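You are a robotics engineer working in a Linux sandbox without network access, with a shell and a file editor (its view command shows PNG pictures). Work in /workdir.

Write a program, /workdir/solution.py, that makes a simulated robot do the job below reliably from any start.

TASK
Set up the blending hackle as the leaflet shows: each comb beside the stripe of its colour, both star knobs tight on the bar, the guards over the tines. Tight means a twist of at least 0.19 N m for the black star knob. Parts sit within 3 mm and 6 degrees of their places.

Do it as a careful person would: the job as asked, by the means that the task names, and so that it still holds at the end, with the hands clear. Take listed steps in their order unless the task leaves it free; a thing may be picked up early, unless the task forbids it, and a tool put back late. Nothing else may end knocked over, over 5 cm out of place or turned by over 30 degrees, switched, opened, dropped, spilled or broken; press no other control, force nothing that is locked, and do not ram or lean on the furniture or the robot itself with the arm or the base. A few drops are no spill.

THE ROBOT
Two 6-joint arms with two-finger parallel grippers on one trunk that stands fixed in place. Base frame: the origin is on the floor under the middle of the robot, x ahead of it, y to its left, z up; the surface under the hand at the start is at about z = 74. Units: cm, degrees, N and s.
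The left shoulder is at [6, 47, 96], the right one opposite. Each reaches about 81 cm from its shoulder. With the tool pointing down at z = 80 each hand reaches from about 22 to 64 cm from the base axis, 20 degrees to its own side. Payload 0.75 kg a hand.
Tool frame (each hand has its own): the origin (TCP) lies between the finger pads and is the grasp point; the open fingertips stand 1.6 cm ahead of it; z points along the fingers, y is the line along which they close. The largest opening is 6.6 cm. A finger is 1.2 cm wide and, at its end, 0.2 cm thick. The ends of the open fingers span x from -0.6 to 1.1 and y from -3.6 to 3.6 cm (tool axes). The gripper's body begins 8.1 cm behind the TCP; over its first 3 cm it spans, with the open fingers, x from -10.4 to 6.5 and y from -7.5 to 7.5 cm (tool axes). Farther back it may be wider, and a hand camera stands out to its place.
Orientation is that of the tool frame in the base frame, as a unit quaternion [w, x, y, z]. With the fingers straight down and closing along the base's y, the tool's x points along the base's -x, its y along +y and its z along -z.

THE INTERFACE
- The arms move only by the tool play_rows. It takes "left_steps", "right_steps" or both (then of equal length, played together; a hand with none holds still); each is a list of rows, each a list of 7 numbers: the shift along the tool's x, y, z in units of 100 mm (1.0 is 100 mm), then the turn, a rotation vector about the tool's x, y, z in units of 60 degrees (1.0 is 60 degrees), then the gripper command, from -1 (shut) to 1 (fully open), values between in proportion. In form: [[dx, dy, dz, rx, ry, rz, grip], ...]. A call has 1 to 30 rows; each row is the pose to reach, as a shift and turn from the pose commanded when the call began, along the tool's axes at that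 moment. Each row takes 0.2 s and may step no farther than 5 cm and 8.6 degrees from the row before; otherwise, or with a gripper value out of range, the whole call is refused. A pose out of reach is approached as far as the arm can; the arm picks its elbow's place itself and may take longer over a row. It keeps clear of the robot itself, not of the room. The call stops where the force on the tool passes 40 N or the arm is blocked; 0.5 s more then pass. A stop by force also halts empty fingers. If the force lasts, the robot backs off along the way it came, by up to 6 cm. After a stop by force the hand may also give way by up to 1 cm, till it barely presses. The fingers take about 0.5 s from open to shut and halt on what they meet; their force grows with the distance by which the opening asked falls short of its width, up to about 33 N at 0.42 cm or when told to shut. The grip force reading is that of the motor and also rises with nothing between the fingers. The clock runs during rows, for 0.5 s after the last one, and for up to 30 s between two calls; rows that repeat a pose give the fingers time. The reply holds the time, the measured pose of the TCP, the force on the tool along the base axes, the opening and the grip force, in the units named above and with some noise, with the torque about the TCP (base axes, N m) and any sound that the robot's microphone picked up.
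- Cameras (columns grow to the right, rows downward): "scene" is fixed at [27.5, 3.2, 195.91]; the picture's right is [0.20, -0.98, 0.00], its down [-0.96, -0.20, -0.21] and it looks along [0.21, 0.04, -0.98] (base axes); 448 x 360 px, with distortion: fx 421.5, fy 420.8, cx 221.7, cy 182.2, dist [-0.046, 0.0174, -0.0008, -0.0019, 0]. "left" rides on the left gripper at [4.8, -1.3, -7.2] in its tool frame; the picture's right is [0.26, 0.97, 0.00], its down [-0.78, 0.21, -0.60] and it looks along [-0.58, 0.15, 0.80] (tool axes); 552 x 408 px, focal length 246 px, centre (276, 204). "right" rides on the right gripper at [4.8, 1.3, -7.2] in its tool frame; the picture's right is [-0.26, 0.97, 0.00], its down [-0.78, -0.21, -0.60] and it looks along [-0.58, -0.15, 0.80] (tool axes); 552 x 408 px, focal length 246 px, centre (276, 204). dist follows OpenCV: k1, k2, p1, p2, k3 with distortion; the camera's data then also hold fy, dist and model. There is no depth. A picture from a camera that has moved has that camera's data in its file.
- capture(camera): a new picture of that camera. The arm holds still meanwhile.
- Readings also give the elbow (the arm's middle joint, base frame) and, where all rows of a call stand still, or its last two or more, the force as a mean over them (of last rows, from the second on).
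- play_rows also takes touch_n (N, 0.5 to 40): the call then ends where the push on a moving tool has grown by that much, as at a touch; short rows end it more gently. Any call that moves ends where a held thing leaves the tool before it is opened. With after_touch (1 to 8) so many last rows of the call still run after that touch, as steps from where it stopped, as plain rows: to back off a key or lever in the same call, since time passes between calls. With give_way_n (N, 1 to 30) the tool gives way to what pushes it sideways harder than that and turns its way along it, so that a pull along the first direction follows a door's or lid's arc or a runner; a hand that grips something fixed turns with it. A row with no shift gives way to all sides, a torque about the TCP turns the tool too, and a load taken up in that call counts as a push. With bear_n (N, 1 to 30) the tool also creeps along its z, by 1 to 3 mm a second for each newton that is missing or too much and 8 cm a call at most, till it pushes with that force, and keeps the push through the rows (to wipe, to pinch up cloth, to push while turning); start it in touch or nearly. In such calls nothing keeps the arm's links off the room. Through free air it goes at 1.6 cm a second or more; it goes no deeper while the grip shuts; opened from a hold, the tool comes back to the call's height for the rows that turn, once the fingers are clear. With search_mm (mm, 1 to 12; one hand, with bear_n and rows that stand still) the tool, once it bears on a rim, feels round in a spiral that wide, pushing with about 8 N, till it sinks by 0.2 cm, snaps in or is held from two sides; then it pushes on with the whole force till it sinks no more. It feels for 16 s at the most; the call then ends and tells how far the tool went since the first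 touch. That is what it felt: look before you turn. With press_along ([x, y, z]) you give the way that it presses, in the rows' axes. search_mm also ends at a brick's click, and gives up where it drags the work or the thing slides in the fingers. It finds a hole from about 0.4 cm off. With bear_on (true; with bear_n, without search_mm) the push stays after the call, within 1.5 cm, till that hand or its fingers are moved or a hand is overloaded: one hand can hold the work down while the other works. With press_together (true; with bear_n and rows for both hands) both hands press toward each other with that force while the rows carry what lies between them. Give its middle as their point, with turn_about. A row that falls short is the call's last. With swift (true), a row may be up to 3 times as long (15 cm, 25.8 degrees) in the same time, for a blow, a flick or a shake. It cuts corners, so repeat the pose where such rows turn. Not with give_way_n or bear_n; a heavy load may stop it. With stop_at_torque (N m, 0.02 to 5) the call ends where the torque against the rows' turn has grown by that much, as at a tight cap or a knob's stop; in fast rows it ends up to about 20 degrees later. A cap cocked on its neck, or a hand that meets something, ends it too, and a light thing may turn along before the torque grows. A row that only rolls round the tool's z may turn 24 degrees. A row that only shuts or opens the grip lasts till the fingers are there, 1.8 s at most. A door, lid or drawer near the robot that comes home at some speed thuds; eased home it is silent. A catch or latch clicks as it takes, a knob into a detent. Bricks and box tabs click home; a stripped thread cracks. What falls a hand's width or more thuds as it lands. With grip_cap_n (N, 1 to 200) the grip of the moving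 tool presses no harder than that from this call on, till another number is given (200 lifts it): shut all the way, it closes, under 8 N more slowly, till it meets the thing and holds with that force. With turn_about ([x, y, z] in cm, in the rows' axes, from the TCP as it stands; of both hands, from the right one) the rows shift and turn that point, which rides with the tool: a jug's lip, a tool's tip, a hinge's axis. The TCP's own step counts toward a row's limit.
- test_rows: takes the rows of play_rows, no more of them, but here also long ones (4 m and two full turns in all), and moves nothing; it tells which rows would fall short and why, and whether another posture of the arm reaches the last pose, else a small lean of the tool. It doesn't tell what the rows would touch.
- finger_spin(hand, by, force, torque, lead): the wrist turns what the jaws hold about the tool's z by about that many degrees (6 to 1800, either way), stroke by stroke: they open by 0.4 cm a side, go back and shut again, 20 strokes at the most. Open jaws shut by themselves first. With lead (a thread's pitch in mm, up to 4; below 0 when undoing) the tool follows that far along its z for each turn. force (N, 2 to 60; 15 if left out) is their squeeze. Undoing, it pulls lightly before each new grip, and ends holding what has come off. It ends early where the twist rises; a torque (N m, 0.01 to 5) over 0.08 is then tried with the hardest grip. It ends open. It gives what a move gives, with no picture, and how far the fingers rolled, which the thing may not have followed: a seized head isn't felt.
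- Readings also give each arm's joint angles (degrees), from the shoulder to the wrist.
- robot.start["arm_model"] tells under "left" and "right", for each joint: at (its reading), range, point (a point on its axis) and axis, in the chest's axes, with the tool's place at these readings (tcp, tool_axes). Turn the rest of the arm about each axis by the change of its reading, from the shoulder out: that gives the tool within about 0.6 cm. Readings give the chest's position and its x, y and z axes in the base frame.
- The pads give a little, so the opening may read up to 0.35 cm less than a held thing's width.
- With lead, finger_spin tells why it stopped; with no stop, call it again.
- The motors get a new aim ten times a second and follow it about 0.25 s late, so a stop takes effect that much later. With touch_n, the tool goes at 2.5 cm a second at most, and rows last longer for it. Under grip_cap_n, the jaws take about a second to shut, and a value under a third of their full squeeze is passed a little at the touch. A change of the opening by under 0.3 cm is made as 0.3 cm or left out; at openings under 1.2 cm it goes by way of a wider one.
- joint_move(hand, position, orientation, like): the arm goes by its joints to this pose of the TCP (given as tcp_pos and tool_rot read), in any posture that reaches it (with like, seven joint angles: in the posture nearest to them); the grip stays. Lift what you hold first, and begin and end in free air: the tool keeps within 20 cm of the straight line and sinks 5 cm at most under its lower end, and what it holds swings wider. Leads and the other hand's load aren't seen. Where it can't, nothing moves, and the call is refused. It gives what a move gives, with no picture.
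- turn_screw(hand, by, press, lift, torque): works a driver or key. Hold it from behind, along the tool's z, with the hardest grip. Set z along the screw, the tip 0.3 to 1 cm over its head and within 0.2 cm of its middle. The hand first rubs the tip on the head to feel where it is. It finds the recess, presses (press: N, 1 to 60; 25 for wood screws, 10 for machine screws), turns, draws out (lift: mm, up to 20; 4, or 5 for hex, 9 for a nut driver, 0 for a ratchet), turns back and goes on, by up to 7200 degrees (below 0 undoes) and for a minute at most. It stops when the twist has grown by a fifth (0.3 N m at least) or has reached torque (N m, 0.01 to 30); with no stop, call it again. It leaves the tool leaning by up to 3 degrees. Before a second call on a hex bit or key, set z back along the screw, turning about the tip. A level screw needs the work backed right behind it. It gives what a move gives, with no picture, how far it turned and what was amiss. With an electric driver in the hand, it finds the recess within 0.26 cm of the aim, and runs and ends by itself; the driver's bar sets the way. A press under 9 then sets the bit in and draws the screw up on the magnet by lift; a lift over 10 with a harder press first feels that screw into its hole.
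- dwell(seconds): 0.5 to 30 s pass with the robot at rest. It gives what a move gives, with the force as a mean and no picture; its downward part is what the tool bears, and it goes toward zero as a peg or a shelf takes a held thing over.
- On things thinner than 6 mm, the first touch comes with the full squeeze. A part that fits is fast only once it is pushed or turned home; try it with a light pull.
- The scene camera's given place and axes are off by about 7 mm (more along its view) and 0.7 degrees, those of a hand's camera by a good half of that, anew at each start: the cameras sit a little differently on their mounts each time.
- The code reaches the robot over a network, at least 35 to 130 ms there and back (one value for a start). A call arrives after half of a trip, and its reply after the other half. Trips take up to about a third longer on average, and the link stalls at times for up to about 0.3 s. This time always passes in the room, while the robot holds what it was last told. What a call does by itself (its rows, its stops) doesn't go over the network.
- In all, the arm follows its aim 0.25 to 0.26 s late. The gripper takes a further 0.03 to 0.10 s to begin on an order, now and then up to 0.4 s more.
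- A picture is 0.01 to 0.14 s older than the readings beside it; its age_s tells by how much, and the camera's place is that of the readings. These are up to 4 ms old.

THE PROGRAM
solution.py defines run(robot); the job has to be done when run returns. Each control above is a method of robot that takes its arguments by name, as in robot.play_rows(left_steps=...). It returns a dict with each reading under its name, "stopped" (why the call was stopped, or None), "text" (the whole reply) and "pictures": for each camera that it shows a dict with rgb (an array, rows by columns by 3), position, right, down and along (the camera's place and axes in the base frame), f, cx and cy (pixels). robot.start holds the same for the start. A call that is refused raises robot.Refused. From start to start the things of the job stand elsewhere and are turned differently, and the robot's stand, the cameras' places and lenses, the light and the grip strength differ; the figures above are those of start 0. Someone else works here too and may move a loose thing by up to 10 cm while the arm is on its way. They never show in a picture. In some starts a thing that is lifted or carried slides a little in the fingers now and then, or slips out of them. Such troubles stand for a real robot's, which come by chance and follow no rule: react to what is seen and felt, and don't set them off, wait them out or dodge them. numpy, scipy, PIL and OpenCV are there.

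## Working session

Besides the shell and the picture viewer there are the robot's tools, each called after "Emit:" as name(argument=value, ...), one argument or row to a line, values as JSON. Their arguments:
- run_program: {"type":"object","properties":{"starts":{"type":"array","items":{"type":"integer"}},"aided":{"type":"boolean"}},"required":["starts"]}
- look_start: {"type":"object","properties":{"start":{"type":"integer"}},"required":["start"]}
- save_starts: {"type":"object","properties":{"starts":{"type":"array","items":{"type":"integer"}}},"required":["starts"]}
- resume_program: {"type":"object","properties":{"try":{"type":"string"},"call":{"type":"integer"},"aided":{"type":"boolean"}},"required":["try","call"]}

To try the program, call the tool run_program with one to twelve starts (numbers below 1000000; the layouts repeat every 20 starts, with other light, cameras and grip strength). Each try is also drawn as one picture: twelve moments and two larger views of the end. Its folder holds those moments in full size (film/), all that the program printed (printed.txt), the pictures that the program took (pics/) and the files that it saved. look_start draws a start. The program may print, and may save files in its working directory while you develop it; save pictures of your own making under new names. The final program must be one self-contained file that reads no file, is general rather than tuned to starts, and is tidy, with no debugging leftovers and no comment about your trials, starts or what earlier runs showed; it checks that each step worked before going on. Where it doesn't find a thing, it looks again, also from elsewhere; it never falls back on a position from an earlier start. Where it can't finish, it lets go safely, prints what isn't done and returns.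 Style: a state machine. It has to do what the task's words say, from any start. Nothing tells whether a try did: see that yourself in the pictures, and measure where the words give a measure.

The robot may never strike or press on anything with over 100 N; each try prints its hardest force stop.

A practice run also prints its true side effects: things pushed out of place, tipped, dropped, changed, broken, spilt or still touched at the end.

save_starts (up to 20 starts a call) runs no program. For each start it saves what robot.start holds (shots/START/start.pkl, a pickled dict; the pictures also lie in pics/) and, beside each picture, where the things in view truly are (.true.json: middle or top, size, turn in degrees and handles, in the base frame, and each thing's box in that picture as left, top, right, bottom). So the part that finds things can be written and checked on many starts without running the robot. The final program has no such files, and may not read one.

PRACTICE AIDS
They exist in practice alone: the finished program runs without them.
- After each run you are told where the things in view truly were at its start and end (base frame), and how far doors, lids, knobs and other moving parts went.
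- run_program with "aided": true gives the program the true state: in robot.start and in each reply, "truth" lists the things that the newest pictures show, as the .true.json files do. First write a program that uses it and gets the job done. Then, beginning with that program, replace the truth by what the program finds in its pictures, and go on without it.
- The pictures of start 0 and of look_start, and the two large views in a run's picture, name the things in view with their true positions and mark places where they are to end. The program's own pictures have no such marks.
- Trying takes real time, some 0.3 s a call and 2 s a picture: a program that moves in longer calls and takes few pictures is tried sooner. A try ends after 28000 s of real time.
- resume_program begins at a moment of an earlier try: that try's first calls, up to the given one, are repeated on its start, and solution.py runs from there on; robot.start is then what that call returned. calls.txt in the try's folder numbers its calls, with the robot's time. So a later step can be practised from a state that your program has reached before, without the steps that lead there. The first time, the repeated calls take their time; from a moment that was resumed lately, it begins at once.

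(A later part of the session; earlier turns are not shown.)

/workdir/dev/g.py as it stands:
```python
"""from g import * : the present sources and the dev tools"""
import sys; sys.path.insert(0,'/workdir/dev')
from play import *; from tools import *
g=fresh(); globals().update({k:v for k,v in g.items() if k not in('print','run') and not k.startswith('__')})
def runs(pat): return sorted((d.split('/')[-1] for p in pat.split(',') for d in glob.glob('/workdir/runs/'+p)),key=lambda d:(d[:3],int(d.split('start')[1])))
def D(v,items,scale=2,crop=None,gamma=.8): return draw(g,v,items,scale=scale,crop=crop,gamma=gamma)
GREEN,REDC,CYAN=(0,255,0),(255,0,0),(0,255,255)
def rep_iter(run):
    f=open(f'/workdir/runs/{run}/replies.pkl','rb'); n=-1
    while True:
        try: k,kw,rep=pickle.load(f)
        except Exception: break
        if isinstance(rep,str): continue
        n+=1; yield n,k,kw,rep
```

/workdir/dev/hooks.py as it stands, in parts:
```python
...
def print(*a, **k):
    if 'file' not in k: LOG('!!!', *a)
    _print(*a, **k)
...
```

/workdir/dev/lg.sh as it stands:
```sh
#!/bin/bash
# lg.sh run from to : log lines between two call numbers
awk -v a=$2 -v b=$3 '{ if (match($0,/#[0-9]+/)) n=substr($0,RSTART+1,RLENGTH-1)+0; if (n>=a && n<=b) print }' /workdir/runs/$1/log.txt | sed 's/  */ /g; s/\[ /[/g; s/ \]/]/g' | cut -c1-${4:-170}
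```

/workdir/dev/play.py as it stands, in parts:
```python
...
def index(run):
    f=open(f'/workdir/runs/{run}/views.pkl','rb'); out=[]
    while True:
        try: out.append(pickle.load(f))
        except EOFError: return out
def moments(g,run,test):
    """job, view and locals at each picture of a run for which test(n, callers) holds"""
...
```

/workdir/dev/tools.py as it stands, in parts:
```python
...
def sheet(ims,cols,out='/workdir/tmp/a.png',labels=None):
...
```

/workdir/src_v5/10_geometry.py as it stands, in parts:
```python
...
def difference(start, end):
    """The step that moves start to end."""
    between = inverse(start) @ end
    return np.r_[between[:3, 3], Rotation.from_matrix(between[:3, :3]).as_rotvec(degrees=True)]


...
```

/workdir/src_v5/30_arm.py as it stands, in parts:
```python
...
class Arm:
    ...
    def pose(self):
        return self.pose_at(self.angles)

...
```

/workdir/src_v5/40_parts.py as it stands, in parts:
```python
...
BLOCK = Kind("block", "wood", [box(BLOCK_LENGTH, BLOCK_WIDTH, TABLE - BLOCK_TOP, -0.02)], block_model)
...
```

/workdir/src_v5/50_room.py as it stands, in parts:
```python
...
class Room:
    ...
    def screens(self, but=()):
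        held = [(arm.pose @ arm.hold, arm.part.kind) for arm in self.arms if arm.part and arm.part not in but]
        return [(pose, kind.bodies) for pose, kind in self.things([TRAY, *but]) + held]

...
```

```bash
cd /workdir && dev/lg.sh 028_start215 16 29 190 | head -24;  dev/lg.sh 028_start215 270 292 170 | grep -v "see_block\|see_held" | head -40
```

```text
 #16 t24 r rows 9 tip [41.94 -34.84 103.94] miss [-0.06 0.16 -0.06] lean 0 w 6.6 F [8.4, 3.8, 3.7] 
 spot share 0.00 n 1 blue comb edge 21.9 
 [45.56 29.56 81.21] yaw 136 tilt 0 1.00 28
 [55.77 22.24 81.41] yaw 123 tilt 0 0.96 24
 [32.72 21.45 81.47] yaw 145 tilt 0 0.86 18
 [56.84 32.51 80.99] yaw 153 tilt 2 0.91 31
 [22.38 -66. 81.3] yaw 130 tilt 0 0.00 0
 [22.36 57.86 81.31] yaw 15 tilt 0 0.00 1
 -> 4
 spot share 0.00 n 7 red comb edge 21.9 
 [51.18 25.08 81.01] yaw 66 tilt 0 0.96 24
 [41.45 39.69 81.14] yaw 141 tilt 1 1.00 31
 [44.29 19.5 81.2] yaw 95 tilt 1 1.00 26
 [33.73 28.74 81.01] yaw 155 tilt 0 1.00 37
 [22.38 -66. 81.3] yaw 130 tilt 0 0.00 0
 [22.39 57.77 81.3] yaw 6 tilt 0 0.00 7
 -> 4
 spot share 0.83 n 139 bar edge 21.9 
 [39.47 -28.79 76.57] yaw 15 tilt 2 1.00 115
 [39.3 -28.67 76.22] yaw 15 tilt 13 0.97 117
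 [41.32 -27.95 75.59] yaw 15 tilt 12 0.87 145
 [37.34 -29.01 75.56] yaw 15 tilt 13 0.83 139
 [41.25 -28.24 76.47] yaw 16 tilt 3 0.94 115
 -> 1
 seated #270l share 0.87 n 60 CONFIRM red comb True denials 0 views 1 [-0.06 -0.03 0.01 -0.08 0.19 0.28]
=== CHOOSE #270 t467 real 647
 askew 
=== COMB #270 t467 real 647
 #271 t470 l rows 14 tip [51.36 25.8 85.44] miss [0.11 0.31 0.16] lean 6 w 4.0 F [1.0, 0.4, 2.9] 
 sight #272l share 0.98 n 61 red comb [50.86 25.13 81.07] yaw 68 tilt 1 off [-0.02 0.23 0.26 0.74 -0.26 -0.16]
 #273 grip l 1.6 -> 1.61 0.0
 #274 t474 l rows 6 tip [50.83 24.97 81.13] miss [-0.04 -0.16 0.06] lean 6 w 1.61 F [1.8, -1.2, 2.9] 
 #275 grip l 0.0 -> 0.16 32.5
 #276 t477 l rows 5 tip [50.69 24.96 83.75] miss [-0.15 0.04 -0.34] lean 6 w 0.16 F [1.6, -0.8, -6.1] 
 #278 t482 l rows 20 tip [32.89 1.25 94.65] miss [0.08 0.01 0.11] lean 6 w 0.16 F [-1.7, 3.8, 1.5] 
 aim #279l MISS [-0.07 0.44 11.49]
 #280 t484 l rows 9 tip [33.03 0.49 85.98] miss [0.01 -0.33 0.63] lean 7 w 0.16 F [2.8, -5.3, 10.4] 
 aim #281l MISS [-0.08 -0.07 2.88]
 #282 t486 l rows 4 tip [33. 0.41 85.95] miss [-0.04 -0.28 1.34] lean 9 w 0.16 F [3.7, -7.6, 9.8] 
 aim #283l MISS [-0.08 -0.07 2.85]
 #284 t488 l rows 4 tip [33.14 -0.5 85.57] miss [0.09 -1.07 0.97] lean 12 w 0.16 F [3.2, -8.9, 21.9] 
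 aim #285l MISS [-0.14 0.01 2.64]
 #286 t492 l rows 12 tip [32.93 0.39 85.76] miss [0.01 -0.36 1.2] lean 24 w 0.16 F [3.1, -8.6, 21.4] 
 aim #287l MISS [-0.17 0.16 2.57]
 #288 t494 l rows 7 tip [33.14 0.08 85.57] miss [0.26 -0.7 0.84] lean 31 w 0.16 F [5.1, -11.9, 25.6] 
 aim #289l MISS [-0.33 0.72 2.5]
 lower log failed AttributeError("type object 'L' has no attribute 'goals'")
!!! comb: the left hand can't reach there
=== RECOVER #289 t494 real 695
 #291 grip l 1.6 -> 1.56 0.1
!!! recover: something is in the left hand's way
=== RECOVER #292 t504 real 706
=== SURVEY #292 t504 real 706
```

```bash
cd /workdir && cat > tmp/sl.py <<'E'
import sys; sys.path.insert(0,'/workdir/dev')
from g import *
import zlib
for run in runs(sys.argv[1]):
    last={}; out=[]
    for n,hand,chain,loc,z in index(run):
        st=pickle.loads(zlib.decompress(z))
        for a in st['arms']:
            if a['part'] is None: last.pop(a['name'],None); continue
            if a['name'] in last and last[a['name']][0]==a['part']:
                d=difference(last[a['name']][1],a['taken'])
                if np.abs(d).max()>1e-6: out.append('#%d%s %s %s'%(n,a['name'][0],st['parts'][a['part'][1]]['kind'][1],np.round(d,1)))
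            last[a['name']]=(a['part'],a['taken'])
    print(run,*out,sep='\n   ')
E
python tmp/sl.py '028_*' | sed 's/  */ /g'; cat > tmp/w.py <<'E'
import sys; sys.path.insert(0,'/workdir/dev')
from g import *
ims=[]
for j,v,loc in moments(g,'028_start215',lambda n,ch:n in(277,279,281)):
    a=j.left; ims.append(D(v,[(a.pose@a.hold,a.part.kind.model,GREEN),(j.block,block_model,CYAN,j.screens([BLOCK]))],1.1))
for j,v,loc in moments(g,'028_start217',lambda n,ch:176<=n<=186):
    a=j.left; ims.append(D(v,([(a.pose@a.hold,a.part.kind.model,GREEN)] if a.part else [])+[(j.block,block_model,CYAN,j.screens([BLOCK]))],1.1)); print(v.n)
sheet(ims[:6],3)
E
python tmp/w.py
```

```text
028_start201
 #26r knob [ 0.1 0. -0.2 -0. 0.1 1.5]
028_start204
 #146l blue comb [ 0. 0. -0.4 0.2 -0.3 -0.1]
 #325l bar [ 0.1 -0.1 -0.2 -0.1 -1. 0.2]
 #328l bar [ 0. -0. -0.2 0.7 -1.3 0.3]
028_start205
 #129l blue comb [ 0.4 -0. -0. -0.1 4.4 -0.1]
 #135l blue comb [-0.4 0. 0.1 0.5 -4.6 -0.5]
028_start206
 #135l blue comb [-0. 0. 0.3 -0.6 1. -0.4]
 #179l red comb [-0.1 -0. -0.1 -0. -5.3 0.3]
 #181l red comb [-0. -0. -0.4 0.2 0.3 -0. ]
 #245l red comb [ 0. 0. -0.5 -0.1 0.4 0.2]
 #510r knob [ 0.1 -0. -0.1 0.4 -0.2 -0.7]
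 #512r knob [-0. 0. 0. 0. -0.8 -0.3]
 #522r knob [-0. 0. 0. -0.1 1.1 0.2]
028_start207
 #625r knob [ 0.1 0.1 -0.5 -8.6 6.7 14.7]
 #843r guard [-0.2 0.1 0.7 1.1 -1. -0.1]
 #862l guard [ 0.2 0.2 0.8 2.1 -0.9 0. ]
 #925l guard [ 0.1 0.2 0.6 1.8 0.7 -0.5]
028_start208
 #191l blue comb [ 0.1 -0.1 0.3 0.8 -0.3 -0.2]
 #207l blue comb [-0.5 0.1 0.2 -0.5 -4.1 -1.1]
 #921r guard [ 0.8 -0. 0.5 -0.4 0.4 -0.1]
028_start209
 #270r bar [-0.1 0.2 0.6 1.9 -2.4 1.2]
028_start215
 #171l blue comb [-0. -0.1 -0.9 -0.5 -0.5 0.9]
 #263l red comb [ 0. -0. -0.4 -0.3 0.1 0.3]
 #287l red comb [ 0. -0.1 0.1 -0.8 -17.1 -0.7]
 #289l red comb [-0.1 -0. -0.1 0.5 -6.2 -0.1]
 #329l red comb [-0. 0. -0.3 0.3 0.1 -0.4]
 #345l red comb [-0.1 -0. -0.1 -0.1 6. -0.1]
 #362r bar [ 0.6 -0.1 -0.2 -0.1 0.1 0.2]
 #490l bar [ 0.1 -0. -0.6 0.8 -4.4 0.1]
 #493l bar [ 0. -0. -0.2 0.3 -1. 0.3]
 #498r bar [-0.2 -0. 0.2 -1.1 0.3 -0.2]
 #561l bar [ 0.1 -0. 0. 0.6 -0.9 0.1]
 #606r bar [-0.2 -0. 0. -0.6 0.8 -0.3]
 #715r bar [ 0. 0. -0.1 0.4 1. 0. ]
028_start216
028_start217
 #174l blue comb [-0.3 -0.1 -0.7 -1.3 1.7 0.1]
 #178l blue comb [-0.1 -0. -0.4 -0.4 0.5 0.1]
 #388l knob [-0. -0. -0.1 -0.7 0.2 0.6]
028_start218
 #160l blue comb [ 0.1 -0. 0.1 0.3 -0.1 0.2]
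 #975r guard [-0.1 0.1 0.6 0.4 -0.6 0.1]
 #1005r guard [ 0. 0.1 0.3 1. -0.2 0. ]
 #1042r guard [ 0.1 -0.1 0.5 0.1 1. -0.1]
028_start219
 #96l blue comb [ 0.1 -0. 0.2 0.5 -0.4 0.5]
 #198l red comb [-0. 0. 0. 0. -0.1 0.7]
 #310l knob [0. 0. 0. 0.4 1.3 0.7]
 #798l guard [-0.5 -0.1 0.2 0. -2.5 0.1]
176
178
184
186
```

View /workdir/tmp/a.png

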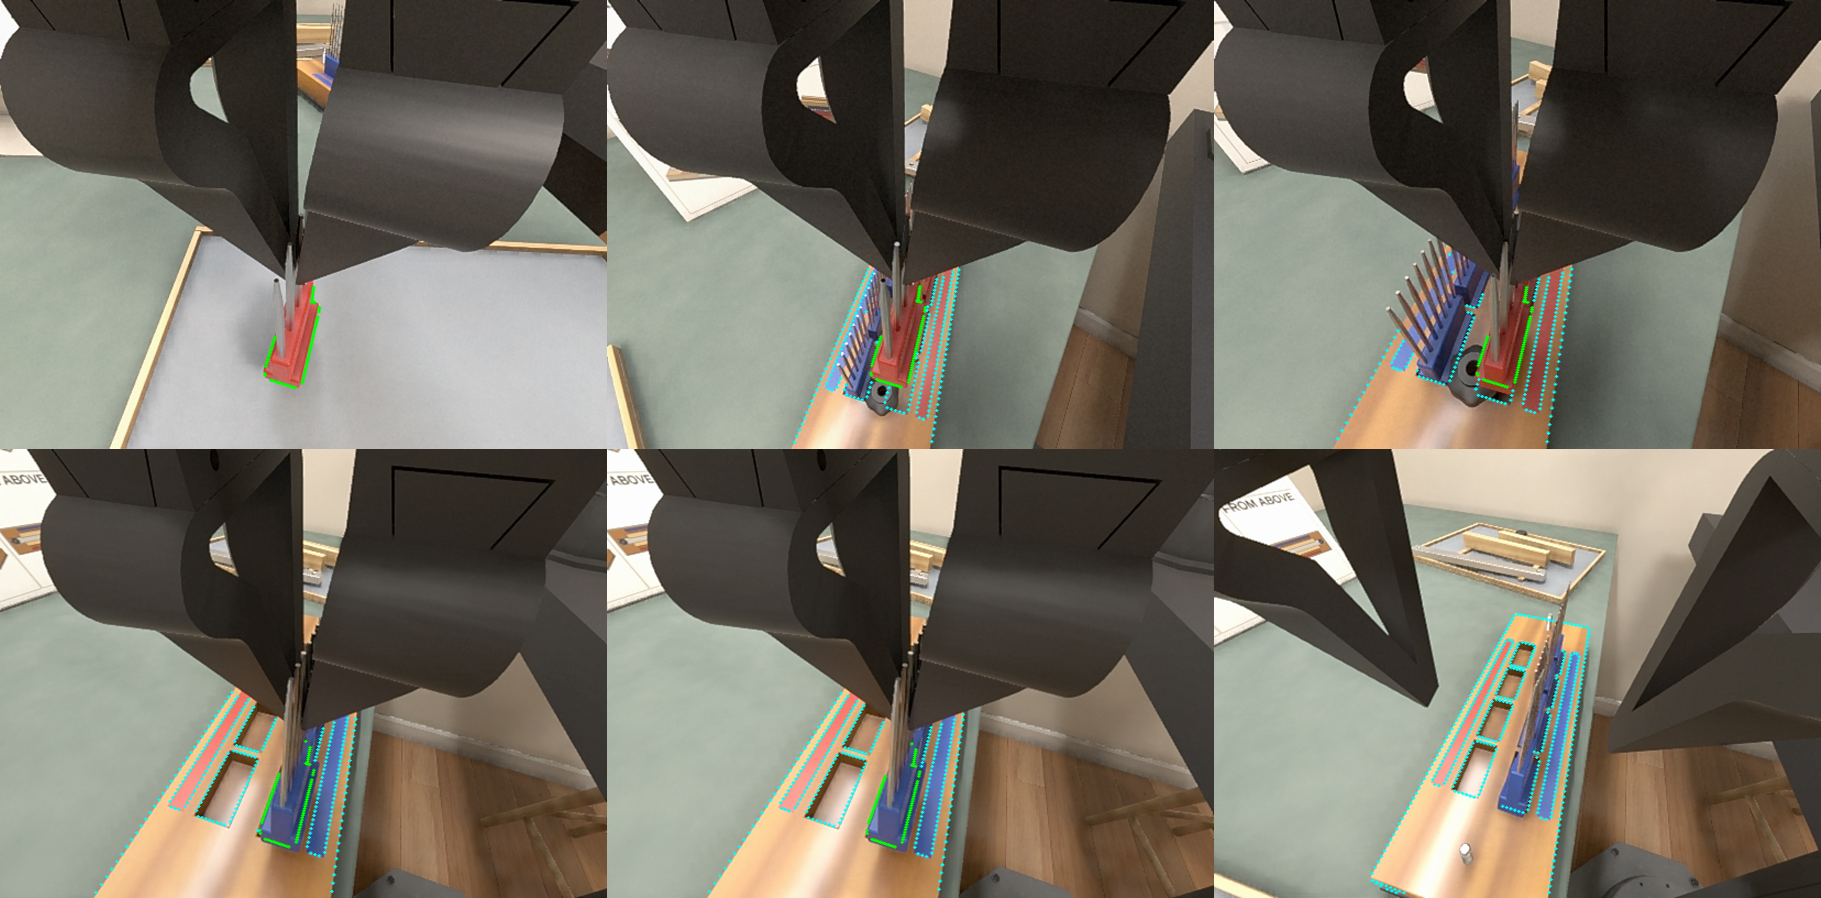

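```bash
cd /workdir && dev/lg.sh 028_start217 159 186 170 | grep -v "see_block" | head -44
```

```text
 seated #159l share 1.00 n 67 CONFIRM blue comb True denials 0 views 1 [-0.02 -0.01 0. -0.01 0.08 0.16]
=== CHOOSE #159 t273 real 384
 askew 
=== COMB #159 t273 real 384
 #160 t277 l rows 15 tip [66.2 23.77 85.39] miss [0.04 0.21 -0.05] lean 18 w 3.99 F [1.1, -0.3, 2.3] 
 sight #161l share 0.90 n 52 blue comb [66.53 23.05 80.46] yaw 122 tilt 1 off [-0.16 -0.02 -0.5 0.9 0.48 -1.31]
 #162 grip l 1.6 -> 1.57 0.2
 #163 t280 l rows 7 tip [66.62 23.02 80.56] miss [0.09 -0.03 0.09] lean 19 w 1.57 F [-4.9, 2.0, 2.3] 
 #164 grip l 0.0 -> 0.14 25.5
 #165 t283 l rows 5 tip [66.51 22.93 83.28] miss [-0.09 -0.03 -0.25] lean 19 w 0.14 F [17.4, -6.1, -2.5] 
 see_held #166l share 0.86 n 73 blue comb moved [-0.04 -0.08 0.25 0.1 0.18 -0.37]
 #167 t289 l rows 22 tip [37.08 3.28 94.27] miss [0.11 0.07 -0.05] lean 16 w 0.14 F [10.3, -12.2, 0.7] 
 see_held #168l share 0.88 n 38 blue comb moved [-0.04 -0.07 0.05 -0.7 0.77 0.3]
 aim #168l MISS [0.23 0.49 11.21]
 #169 t292 l rows 9 tip [37.08 2.68 85.55] miss [0.09 -0.05 0.28] lean 16 w 0.14 F [1.9, -3.0, 3.3] 
 see_held #170l share 0.59 n 36 blue comb moved [-0.05 0. 0.02 -0.01 0.8 0.06]
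 aim #170l MISS [-0.04 -0.04 2.44]
 #171 t294 l rows 4 tip [37.05 2.74 84.67] miss [-0.03 0.01 0.06] lean 16 w 0.14 F [1.6, -2.4, 3.1] 
 see_held #172l share 1.00 n 24 blue comb moved [0. 0. 0. 0. 0. 0.]
 aim #172l MISS [0.25 -0.38 0.83]
 #173 t296 l rows 3 tip [36.6 3.1 84.84] miss [-0.35 0.11 -0.5] lean 15 w 0.14 F [-6.7, 7.4, -1.6] 
 see_held #174l share 0.89 n 25 blue comb moved [-0.01 -0.01 0.01 -0.12 0.22 0.05]
 aim #174l MISS [-0.33 0.14 0.98]
 #175 t298 l rows 3 tip [36.82 3.05 85.05] miss [-0.12 0.07 -0.3] lean 14 w 0.14 F [-7.5, 10.1, 0.5] 
 see_held #176l share 1.00 n 25 blue comb moved [0. 0. 0. 0. 0. 0.]
 aim #176l MISS [-0.09 -0.01 0.86]
 #177 t299 l rows 3 tip [36.9 3.12 85.44] miss [-0.01 0.06 -0.25] lean 14 w 0.14 F [0.9, -0.3, -5.2] 
 see_held #178l share 1.00 n 24 blue comb moved [0. 0. 0. 0. 0. 0.]
 aim #178l MISS [0. -0.02 0.85]
 #179 t301 l rows 3 tip [36.85 3.16 85.89] miss [-0.03 0.02 -0.2] lean 14 w 0.14 F [0.4, -0.2, -6.5] 
 #180 t302 l rows 5 tip [37.11 2.98 84.83] miss [0.22 -0.16 0.44] lean 14 w 0.14 F [2.4, -1.2, 3.8] push [2.88 -4.71 -6.9] twist 0.02
 lower LOWER blue comb attempt 0 [0.26 -0.17 0.24]
 #181 grip l 1.6 -> 1.54 0.0
 #182 t305 l rows 5 tip [37.15 2.91 88.2] miss [0.07 -0.1 0.07] lean 15 w 1.54 F [2.7, -0.4, -5.2] 
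 #183 t307 l rows 4 tip [37.01 5.52 88.27] miss [0.12 -0.29 0.26] lean 10 w 6.61 F [7.5, -10.4, -2.7] 
 #185 t309 l rows 6 tip [36.55 12.68 88.04] miss [0.05 -0.1 0.03] lean 10 w 6.61 F [7.9, -9.3, -1.9] 
 seated #186l share 0.55 n 30 CONFIRM blue comb False denials 2 views 2 [0. -0.02 0. -0.09 -0. -0.18]
!!! comb: the blue comb does not sit in its place
=== RECOVER #186 t309 real 434
=== SURVEY #186 t309 real 434
```

```bash
cd /workdir && grep -n "STOP play_rows {}" runs/028_start218/log.txt | cut -c1-80; for n in $(grep "STOP play_rows {}" runs/028_start218/log.txt | sed 's/#\([0-9]*\).*/\1/'); do dev/lg.sh 028_start218 $((n-5)) $((n+1)) 170 | grep -v "see_block" | head -14; echo; done; dev/lg.sh 028_start217 186 210 150 | grep "CONFIRM";  dev/lg.sh 028_start217 355 376 150 | grep -A4 "CONFIRM\|spot.* bar"| grep -v " rows " | head
```

```text
124:#65 STOP play_rows {} clock: 129.2
141:#77 STOP play_rows {} clock: 152.8
149:#84 STOP play_rows {} clock: 163.5
501:#310 STOP play_rows {} clock: 499.3
588:#346 STOP play_rows {} clock: 557.5
 #60 grip l 2.2 -> 2.22 0.0
 #61 t124 l rows 8 tip [59.37 0.69 78.16] miss [0.03 0.18 -0.12] lean 40 w 2.22 F [-12.8, 10.4, 3.1] 
 #62 grip l 0.0 -> 0.62 33.3
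 #63 t126 l rows 3 tip [59.33 0.55 78.17] miss [0.35 0.65 -0.11] lean 39 w 0.62 F [-15.8, 14.7, -1.8] push [7.21 -7.6 2.85] twist 0.21
 #64 t128 l rows 4 tip [58.7 -1.08 78.98] miss [-0.04 -0.55 0.71] lean 41 w 0.55 F [-12.0, 13.3, -5.5] push [11.87 -11.29 0.66] twist 0.08
#65 STOP play_rows {} clock: 129.2
 #65 t129 l rows 4 tip [58.69 -3.42 81.57] miss [1.07 -0.96 3.29] lean 45 w 0.0 F [6.5, -6.1, 0.8] push [0. -0. -0.] twist 0.02
 #66 t130 l rows 1 tip [58.66 -3.33 81.51] miss [-0.04 0.09 -0.06] lean 44 w 0.0 F [-4.7, 5.3, -0.3] push [2.45 -2.39 -0.58] twist 0.03

 #72 t147 r rows 19 tip [55.77 -2.67 83.29] miss [-0.11 -0.11 -0.18] lean 32 w 3.86 F [2.3, 1.1, 2.2] 
 #74 grip r 2.2 -> 2.15 0.0
 #75 t150 r rows 8 tip [58.21 -0.32 78.37] miss [-0.16 0.04 0.03] lean 32 w 2.15 F [-13.5, -12.4, 3.6] 
 #76 grip r 0.0 -> 0.97 32.9
#77 STOP play_rows {} clock: 152.8
 #77 t153 r rows 3 tip [58.26 -0.5 78.36] miss [-0.12 0.57 0.01] lean 32 w 0.94 F [-13.2, -12.5, -1.1] push [0. 0. -0.] twist 0.09
 #78 t154 r rows 4 tip [58.14 -0.79 78.43] miss [-0.23 0.85 0.09] lean 33 w 0.94 F [24.7, 23.9, -10.8] push [-11.16 -11.3 12.34] twist 0.29

 #79 t156 r rows 4 tip [57.7 -1.89 78.39] miss [-0.67 0.53 0.05] lean 32 w 0.97 F [17.8, 19.6, -4.8] push [-14.74 -16.27 12.47] twist 0.19
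 #80 t157 r rows 5 tip [57.22 -2.99 78.34] miss [-1.15 0.84 -0.] lean 31 w 0.94 F [14.1, 19.2, -2.8] push [-8.49 -13.93 6.83] twist 0.18
 #81 t159 r rows 5 tip [57.01 -3.62 78.39] miss [-1.37 1.3 0.04] lean 32 w 0.94 F [11.1, 19.5, -4.2] push [-3.08 -13.27 6.88] twist 0.23
 #82 t160 r rows 5 tip [57.1 -4.25 78.35] miss [-1.27 1.3 0.01] lean 32 w 0.94 F [8.2, 21.0, -4.7] push [-0.64 -14.91 8.73] twist 0.10
 #83 t162 r rows 5 tip [58.13 -6.27 78.37] miss [-0.24 -0.08 0.03] lean 32 w 0.97 F [5.6, 20.1, -4.6] push [-6.86 -20.03 14.2] twist 0.14
#84 STOP play_rows {} clock: 163.5
 #84 t164 r rows 5 tip [62.04 -13.76 77.66] miss [3.67 -5.55 -0.69] lean 31 w 0.0 F [-6.0, -2.0, -0.7] push [-0. -0. 0.] twist 0.08
 #85 t164 r rows 1 tip [62.05 -13.75 77.67] miss [0.01 0.01 0.01] lean 31 w 0.0 F [-5.2, -3.1, 0.1] push [0.38 0.22 -0.39] twist 0.10

 sight #305r share 0.92 n 147 bar [49.83 -0.15 75.48] yaw 91 tilt 1 off [0.19 -0.03 0.08 0.44 -1.35 -0.37]
 sight #306l share 0.93 n 159 bar [49.81 -0.23 75.18] yaw 91 tilt 0 off [0.11 -0. -0.23 -0.13 -0.2 -0.61]
 #307 grip r 3.7 -> 3.67 0.1
 #307 grip l 3.7 -> 3.67 0.0
 #308 t496 r rows 7 tip [50.1 -10.77 74.59] miss [0.07 -0.03 0.05] lean 23 w 3.67 F [-6.9, -4.9, 3.7] 
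 #308 t496 l rows 7 tip [49.5 10.48 74.2] miss [-0.14 0.12 -0.22] lean 22 w 3.67 F [-8.7, 5.4, 4.2] 
 #309 grip r 0.0 -> 2.26 33.0
 #309 grip l 0.0 -> 2.26 32.8
#310 STOP play_rows {} clock: 499.3
!!! bar: the left arm was stopped: stopped in row 5 (right hand): the held thing left the tool; the commanded pose is now the measured one
=== RECOVER #310 t499 real 652
 #311 t502 l rows 13 tip [49.41 10.64 76.04] miss [-0.19 0.04 -0.22] lean 20 w 2.26 F [1.1, 0.4, 3.1] 
 #311 t502 r rows 13 tip [49.99 -10.66 76.02] miss [-0.05 -0.04 -0.11] lean 23 w 0.0 F [1.5, 0.9, 2.5] 

 #341 t551 r rows 7 tip [50.04 -10.41 74.44] miss [-0.04 -0.02 0.06] lean 23 w 3.71 F [-5.2, -3.6, 3.5] 
 #341 t551 l rows 7 tip [49.29 10.77 74.21] miss [-0.14 0.11 -0.22] lean 22 w 3.71 F [-8.5, 6.6, 5.5] 
 #342 grip r 0.0 -> 2.26 32.9
 #342 grip l 0.0 -> 2.26 32.7
 #343 t554 r rows 5 tip [50.01 -10.38 77.12] miss [-0.07 -0.01 -0.32] lean 23 w 2.26 F [4.2, 2.8, -6.4] 
 #343 t554 l rows 5 tip [49.24 10.77 76.87] miss [-0.1 0.01 -0.33] lean 22 w 2.26 F [9.7, -6.7, -6.8] 
 see_held #344r share 0.88 n 152 bar moved [-0.05 0.04 -0.08 -0.3 0.99 0.21]
 see_held #345l share 0.89 n 178 bar moved [0.04 -0.04 0.07 0.47 0.3 0.17]
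#346 STOP play_rows {} clock: 557.5
!!! bar: the right arm was stopped: stopped in row 7 (left hand): the held thing left the tool; the commanded pose is now the measured one
=== RECOVER #346 t558 real 720
 #347 t560 l rows 9 tip [49.53 10.8 75.66] miss [0.02 -0.07 -0.39] lean 20 w 0.0 F [-0.3, 1.3, 2.9] 
 #347 t560 r rows 9 tip [50.29 -10.47 75.44] miss [0.22 -0.17 -0.4] lean 24 w 2.26 F [-0.9, -0.2, 2.8] 

 seated #186l share 0.55 n 30 CONFIRM blue comb False denials 2 views 2 [0. -0.02 0. -0.09 -0. -0.18]
 seated #205r share 1.00 n 64 CONFIRM blue comb True denials 0 views 1 [0.01 0. -0. 0.05 -0.03 -0.15]
 seated #205r share 0.86 n 25 CONFIRM blue comb True denials 0 views 1 [-0.01 -0.03 -0.01 -0.08 0.05 -0.1]
 seated #205r share 0.84 n 21 CONFIRM blue comb True denials 0 views 1 [-0. -0.03 -0. -0.08 0.01 -0.05]
 seated #210l share 0.43 n 21 CONFIRM blue comb False denials 2 views 3 [0. -0.02 0.01 -0.05 -0.01 -0.06]
 seated #376r share 0.67 n 41 CONFIRM bar True denials 1 views 2 [-0. 0.06 -0.01 0.01 0.03 0.01]
 spot blue comb edge 32.4 
 -> 0
 spot red comb edge 32.4 
 -> 0
 spot bar edge 32.4 
 -> 0
 spot share 0.00 n 59 guard edge 32.4 
 [49.73 -46.23 77.17] yaw 156 tilt 1 0.98 119
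 [54.88 -41.89 77.34] yaw 169 tilt 1 0.98 108
```

```bash
cd /workdir && for r in 208 219 218 216; do echo "## $r"; awk '/=== GUARD/{p=1} p' runs/028_start$r/log.txt | grep -E "sight|  aim|see_held|ASKEW|see_block" | sed 's/  */ /g; s/\[ /[/g; s/ \]/]/g; s/array//g' | awk '/sight/{s=$0; sub(/.*share/,"",s); sub(/guard.*off/,"",s)} /see_held/{h=$0; sub(/.*share/,"",h); sub(/guard moved/,"",h)} /see_block/{pb=b; b=$0; sub(/.*share/,"",b); sub(/\[.*resid/,"",b)} / aim /{a=$0; sub(/.*MISS/,"",a); bb=b} /ASKEW/{if(s!=""){k=$0; sub(/.*\(\(/,"",k); print "S" s " H" h " B" bb " A" a " => " k; s=""}}' | cut -c1-260; done
```

```text
## 208
S 0.98 n 145  [0.18 -0.26 -0.03 0.07 -0. -0.51] H 0.89 n 95  [0.21 -0.08 0.42 -0.78 -1.61 -0.75] B 0.98 n 98  [0.02 -0.03 -0.02 0.87 -0.36 0.06] A [-0.07 -0.24 0.58] => [-0.2 , 2.04]), 9.1, 0)]
S 0.97 n 143  [-0.04 -0.07 0.09 -0.32 -0.24 -0.11] H 0.94 n 96  [0.1 -0.04 0.23 -0.39 -0.01 -0.37] B 0.95 n 103  [0.02 -0.05 0. 1.17 -0.15 0.07] A [-0.01 0.02 0.27] => [0.04, 1.63]), -5.1, 1)]
S 0.86 n 134  [0.31 -0.17 0.75 -6.97 -3. -0.8] H 0.94 n 96  [0.1 -0.04 0.23 -0.39 -0.01 -0.37] B 0.95 n 103  [0.02 -0.05 0. 1.17 -0.15 0.07] A [-0.01 0.02 0.27] => [0.02, 1.38]), -11.2, 0)]
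S 0.91 n 128  [-0.8 0.06 -0.34 3.12 -0.52 -0.15] H 0.96 n 105  [0. -0.01 0.02 -0.04 -0.08 -0.01] B 0.99 n 75  [0.03 -0.06 -0.07 1.19 -0.57 0.2] A [0.02 0.03 0.21] => [-0.05, 2.05]), 8.9, 1)]
S 0.97 n 144  [-0.02 -0.06 0.06 -0.52 -0.06 -0.11] H 0.99 n 103  [0.07 -0.04 0.24 -0.47 -0.31 -0.3] B 0.90 n 100  [0.03 -0.05 0.04 0.78 -0.04 0.04] A [-0.1 -0.02 0.23] => [-0.01, 1.9]), 4.8, 2)]
S 0.99 n 146  [0.01 -0.04 0.11 -0.05 -0.36 -0.13] H 0.89 n 94  [0.14 -0.15 0.6 -1.29 0.16 -0.46] B 0.96 n 101  [0.01 -0.03 0. 0.71 -0.26 0.02] A [-0.06 -0.06 0.6] => [-0.11, 2.06]), 8.9, 3)]
S 0.97 n 144  [-0.03 -0.05 0.13 -0.51 -0.26 -0.06] H 0.99 n 100  [0.06 -0.05 0.2 -0.45 0.64 -0.17] B 0.96 n 108  [0.01 -0. 0.07 0.59 0. -0.09] A [-0.04 -0.01 0.18] => [0.04, 1.58]), -8.8, 4)]
S 0.94 n 139  [0.02 -0.05 0.08 -0.53 -0.33 -0.15] H 1.00 n 102  [0. 0. 0.04 -0.05 0.11 -0.22] B 0.97 n 111  [0.01 -0.02 0.03 0.51 0.03 0.01] A [-0.08 -0.02 0.05] => [0.06, 1.57]), -9.1, 5)]
S 0.96 n 141  [-0.02 -0.03 0.05 -0.59 -0.21 -0.16] H 0.99 n 103  [0.07 -0.08 0.28 -0.62 -0.13 -0.07] B 0.95 n 97  [0.01 -0. 0.01 0.62 0.03 0.14] A [-0.17 -0.12 0.32] => [0.02, 2.07]), 9.1, 6)]
S 0.98 n 145  [-0.05 -0.04 0.09 -0.4 -0.18 -0.12] H 0.97 n 101  [0.09 -0.08 0.31 -0.65 0.01 -0.19] B 0.97 n 104  [0.01 -0.02 0.03 0.52 -0.02 0.] A [-0.1 -0.05 0.57] => [0.01, 1.96]), 6.7, 7)]
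S 0.97 n 144  [-0.01 -0.03 0.1 -0.29 -0.34 -0.13] H 0.95 n 98  [-0.01 -0.01 0.07 -0.12 -0.01 -0.25] B 0.97 n 113  [0.02 -0.01 0.02 0.65 0.14 0.02] A [-0.07 -0.02 0.17] => [0.01, 1.71]), -3.5, 8)]
S 1.00 n 147  [0.01 0.08 0.05 -0.45 0.2 -0.05] H 0.95 n 99  [0.04 -0.03 0.26 -0.24 -0.64 -0.24] B 0.98 n 158  [-0.01 -0. 0. 0.63 0.05 -0.09] A [0.04 0.02 0.57] => [-0.05, -1.46]), 6.8, 0)]
S 0.95 n 140  [0.04 -0.05 0.03 0.96 -0.41 -0.05] H 0.99 n 92  [-0.03 0.03 -0.11 0.27 -0.08 -0.21] B 0.96 n 149  [0. -0.01 0.01 0.13 0.1 -0.04] A [-0.01 0.02 0.31] => [0.04, -1.91]), -8.4, 1)]
S 0.98 n 144  [-0.02 -0.02 0.03 -0.59 -0.22 -0.01] H 1.00 n 102  [0.03 -0.01 0.11 -0.13 -0.11 -0.22] B 0.99 n 156  [-0.01 0.02 -0.02 0.32 0.08 -0.1] A [0.01 0.05 0.15] => [-0.02, -1.54]), 4.4, 2)]
S 0.99 n 133  [0.11 0.08 0.03 -0.68 0.19 0.03] H 0.98 n 107  [0.04 -0.01 0.13 -0.01 0.88 -0.4] B 0.99 n 131  [-0. 0.01 -0.01 0.13 0.06 0.] A [0.04 0.03 0.11] => [0.11, -1.62]), 1.1, 3)]
## 219
S 0.99 n 148  [0.02 -0.04 0.14 0.12 -0.26 0.52] H 0.92 n 111  [-0.14 0.13 0.53 0.87 0.25 -0.1] B 0.96 n 82  [0.04 -0.06 -0.09 0.96 -0.95 0.29] A [0. 0.02 0.46] => [-0.07, 1.98]), 7.7, 0)]
S 0.87 n 129  [0.01 -0. -0.02 1.4 0.1 -0.35] H 0.96 n 103  [-0.01 -0.03 0.01 0.01 0.17 0.1] B 1.00 n 91  [-0.02 -0. -0. 0.23 0.11 -0.1] A [0.05 -0.07 -0.03] => [-0.28, 1.8]), 7.7, 1)]
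S 0.89 n 131  [0.11 -0.22 -0.41 -4.13 3.21 -0.74] H 0.92 n 103  [0. -0. 0. 0.13 -0.04 -0.] B 0.99 n 120  [-0.01 -0. -0.05 0.16 0.25 -0.07] A [-0.05 0.05 0.14] => [0.13, 1.46]), -10.7, 2)]
S 0.97 n 143  [-0.05 0.04 -0.1 -2.46 0.49 0.05] H 0.92 n 107  [-0.03 0.03 0.31 0.41 0.59 -0.31] B 0.99 n 94  [-0. -0.02 -0. -0.07 0.24 -0.07] A [0.05 -0.06 0.06] => [0.08, 1.68]), 0.9, 3)]
S 0.95 n 143  [-0.17 0.14 0.81 -1.81 -0.97 0.3] H 0.99 n 115  [0.07 0.07 -0.31 0.33 -0.18 0.54] B 0.97 n 138  [-0.01 0. -0.05 1.56 0.13 0.02] A [0.11 0.03 0.13] => [-0.07, -1.53]), 3.5, 0)]
## 218
S 0.97 n 143  [-0.32 0.01 0.4 -0.94 -0.69 -0.38] H 0.95 n 113  [0.14 -0. -0.38 -0.4 1.19 -0.18] B 0.97 n 112  [0.01 0. 0.01 0.58 -0.01 -0.01] A [-0.08 -0.03 0.28] => [-0.04, 1.64]), -7.5, 0)]
S 0.86 n 185  [-0.21 0.08 0.38 11.56 1.11 -0.47] H 0.85 n 108  [-0.19 0.11 0.18 0.47 1.45 -0.82] B 0.94 n 88  [0.01 -0. 0.01 0.85 -0.03 -0.04] A [0.04 -0.11 0.67] => [-0.28, 1.77]), -2.5, 1)]
S 0.93 n 136  [-0.03 0.07 0.08 2.83 0.29 -0.19] H 0.82 n 110  [-0.31 0.14 -0.01 1.03 11.94 -0.6] B 0.86 n 61  [0. 0.01 -0.03 -0.06 -0.54 -0.17] A [-0.05 -0.15 0.47] => [-0.28, 2.04]), 8.2, 2)]
S 0.93 n 136  [0.03 0.03 0. 0.9 0.02 0.06] H 0.92 n 112  [0.05 -0.05 -0.22 -0.4 0.2 0.09] B 0.94 n 95  [-0.01 0.03 0.1 0.76 0.4 -0.21] A [0.01 -0.01 0.23] => [0.17, 2.]), 6.8, 3)]
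S 0.91 n 134  [0.08 0.05 0.07 0.4 0.21 -0.2] H 0.91 n 104  [0.11 -0.12 -0.39 -0.96 0.01 -0.04] B 0.97 n 128  [0.01 -0.01 0. 0.55 -0.27 0.02] A [0.01 0.13 -0.07] => [0.06, 1.82]), 0.1, 4)]
S 0.99 n 144  [0.06 -0.01 -0.46 -1.16 2.8 -0.82] H 0.88 n 110  [0.12 0.02 0.07 -0.27 -0.87 -0.57] B 0.85 n 137  [-0.01 0.02 -0.07 1.5 0.08 -0.08] A [-0.19 -0.25 0.49] => [-0.12, -1.59]), 1.8, 0)]
## 216
S 0.97 n 145  [-0.08 -0.08 0.29 0.3 -0.27 0.13] H 0.97 n 114  [0.02 -0.01 0.19 -0.08 -0.92 -0.02] B 0.95 n 52  [-0.01 0.02 -0.07 -0.05 0.25 0.05] A [0.19 0. 0.04] => [-0.07, -1.93]), -6.2, 0)]
S 0.93 n 138  [-0.03 -0.01 -0.01 0.83 0.5 -0.19] H 0.96 n 108  [0. -0.02 -0.01 0.27 0.01 0.05] B 0.98 n 101  [0. 0.03 -0.01 0.16 -0.09 -0.01] A [0.01 -0.1 0.4] => [0.08, -1.52]), 9.3, 1)]
S 0.93 n 139  [-0.03 0.06 -0.03 1.17 0.1 0.17] H 0.97 n 111  [-0.07 -0.02 0.27 0.46 1.6 0.1] B 1.00 n 99  [0.02 0.01 -0.02 0.03 -0.05 -0.01] A [-0.05 -0.15 0.01] => [0.07, -1.8]), -0.6, 2)]
S 0.97 n 145  [-0.11 -0.11 0.45 -0.38 -0.69 0.12] H 0.99 n 117  [0. 0.04 -0.02 0.26 0.01 0.49] B 0.97 n 152  [-0. -0.01 0.04 0.09 -0.18 0.01] A [-0.02 0.02 0.31] => [-0.05, 1.69]), 3.6, 0)]
```

```bash
cd /workdir; ls; wc -l src/*; cat build.sh
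```

```text
__pycache__
build.sh
dev
pics
runs
shots
solution.py
src
src_v1
src_v2
src_v3
src_v4
src_v5
start0
tmp
   125 src/10_geometry.py
   290 src/20_vision.py
   398 src/30_arm.py
   306 src/40_parts.py
   167 src/50_room.py
    92 src/60_tow.py
   356 src/70_hands.py
   400 src/90_job.py
  2134 total
#!/bin/bash
# build.sh final | dev [python lines put before the hooks]
cd /workdir
case "$1" in
 final) cat src/[0-9]*.py > solution.py;;
 dev) { cat src/[0-9]*.py; echo; echo "$2"; cat dev/hooks.py; } > solution.py;;
esac
python -m py_compile solution.py
```

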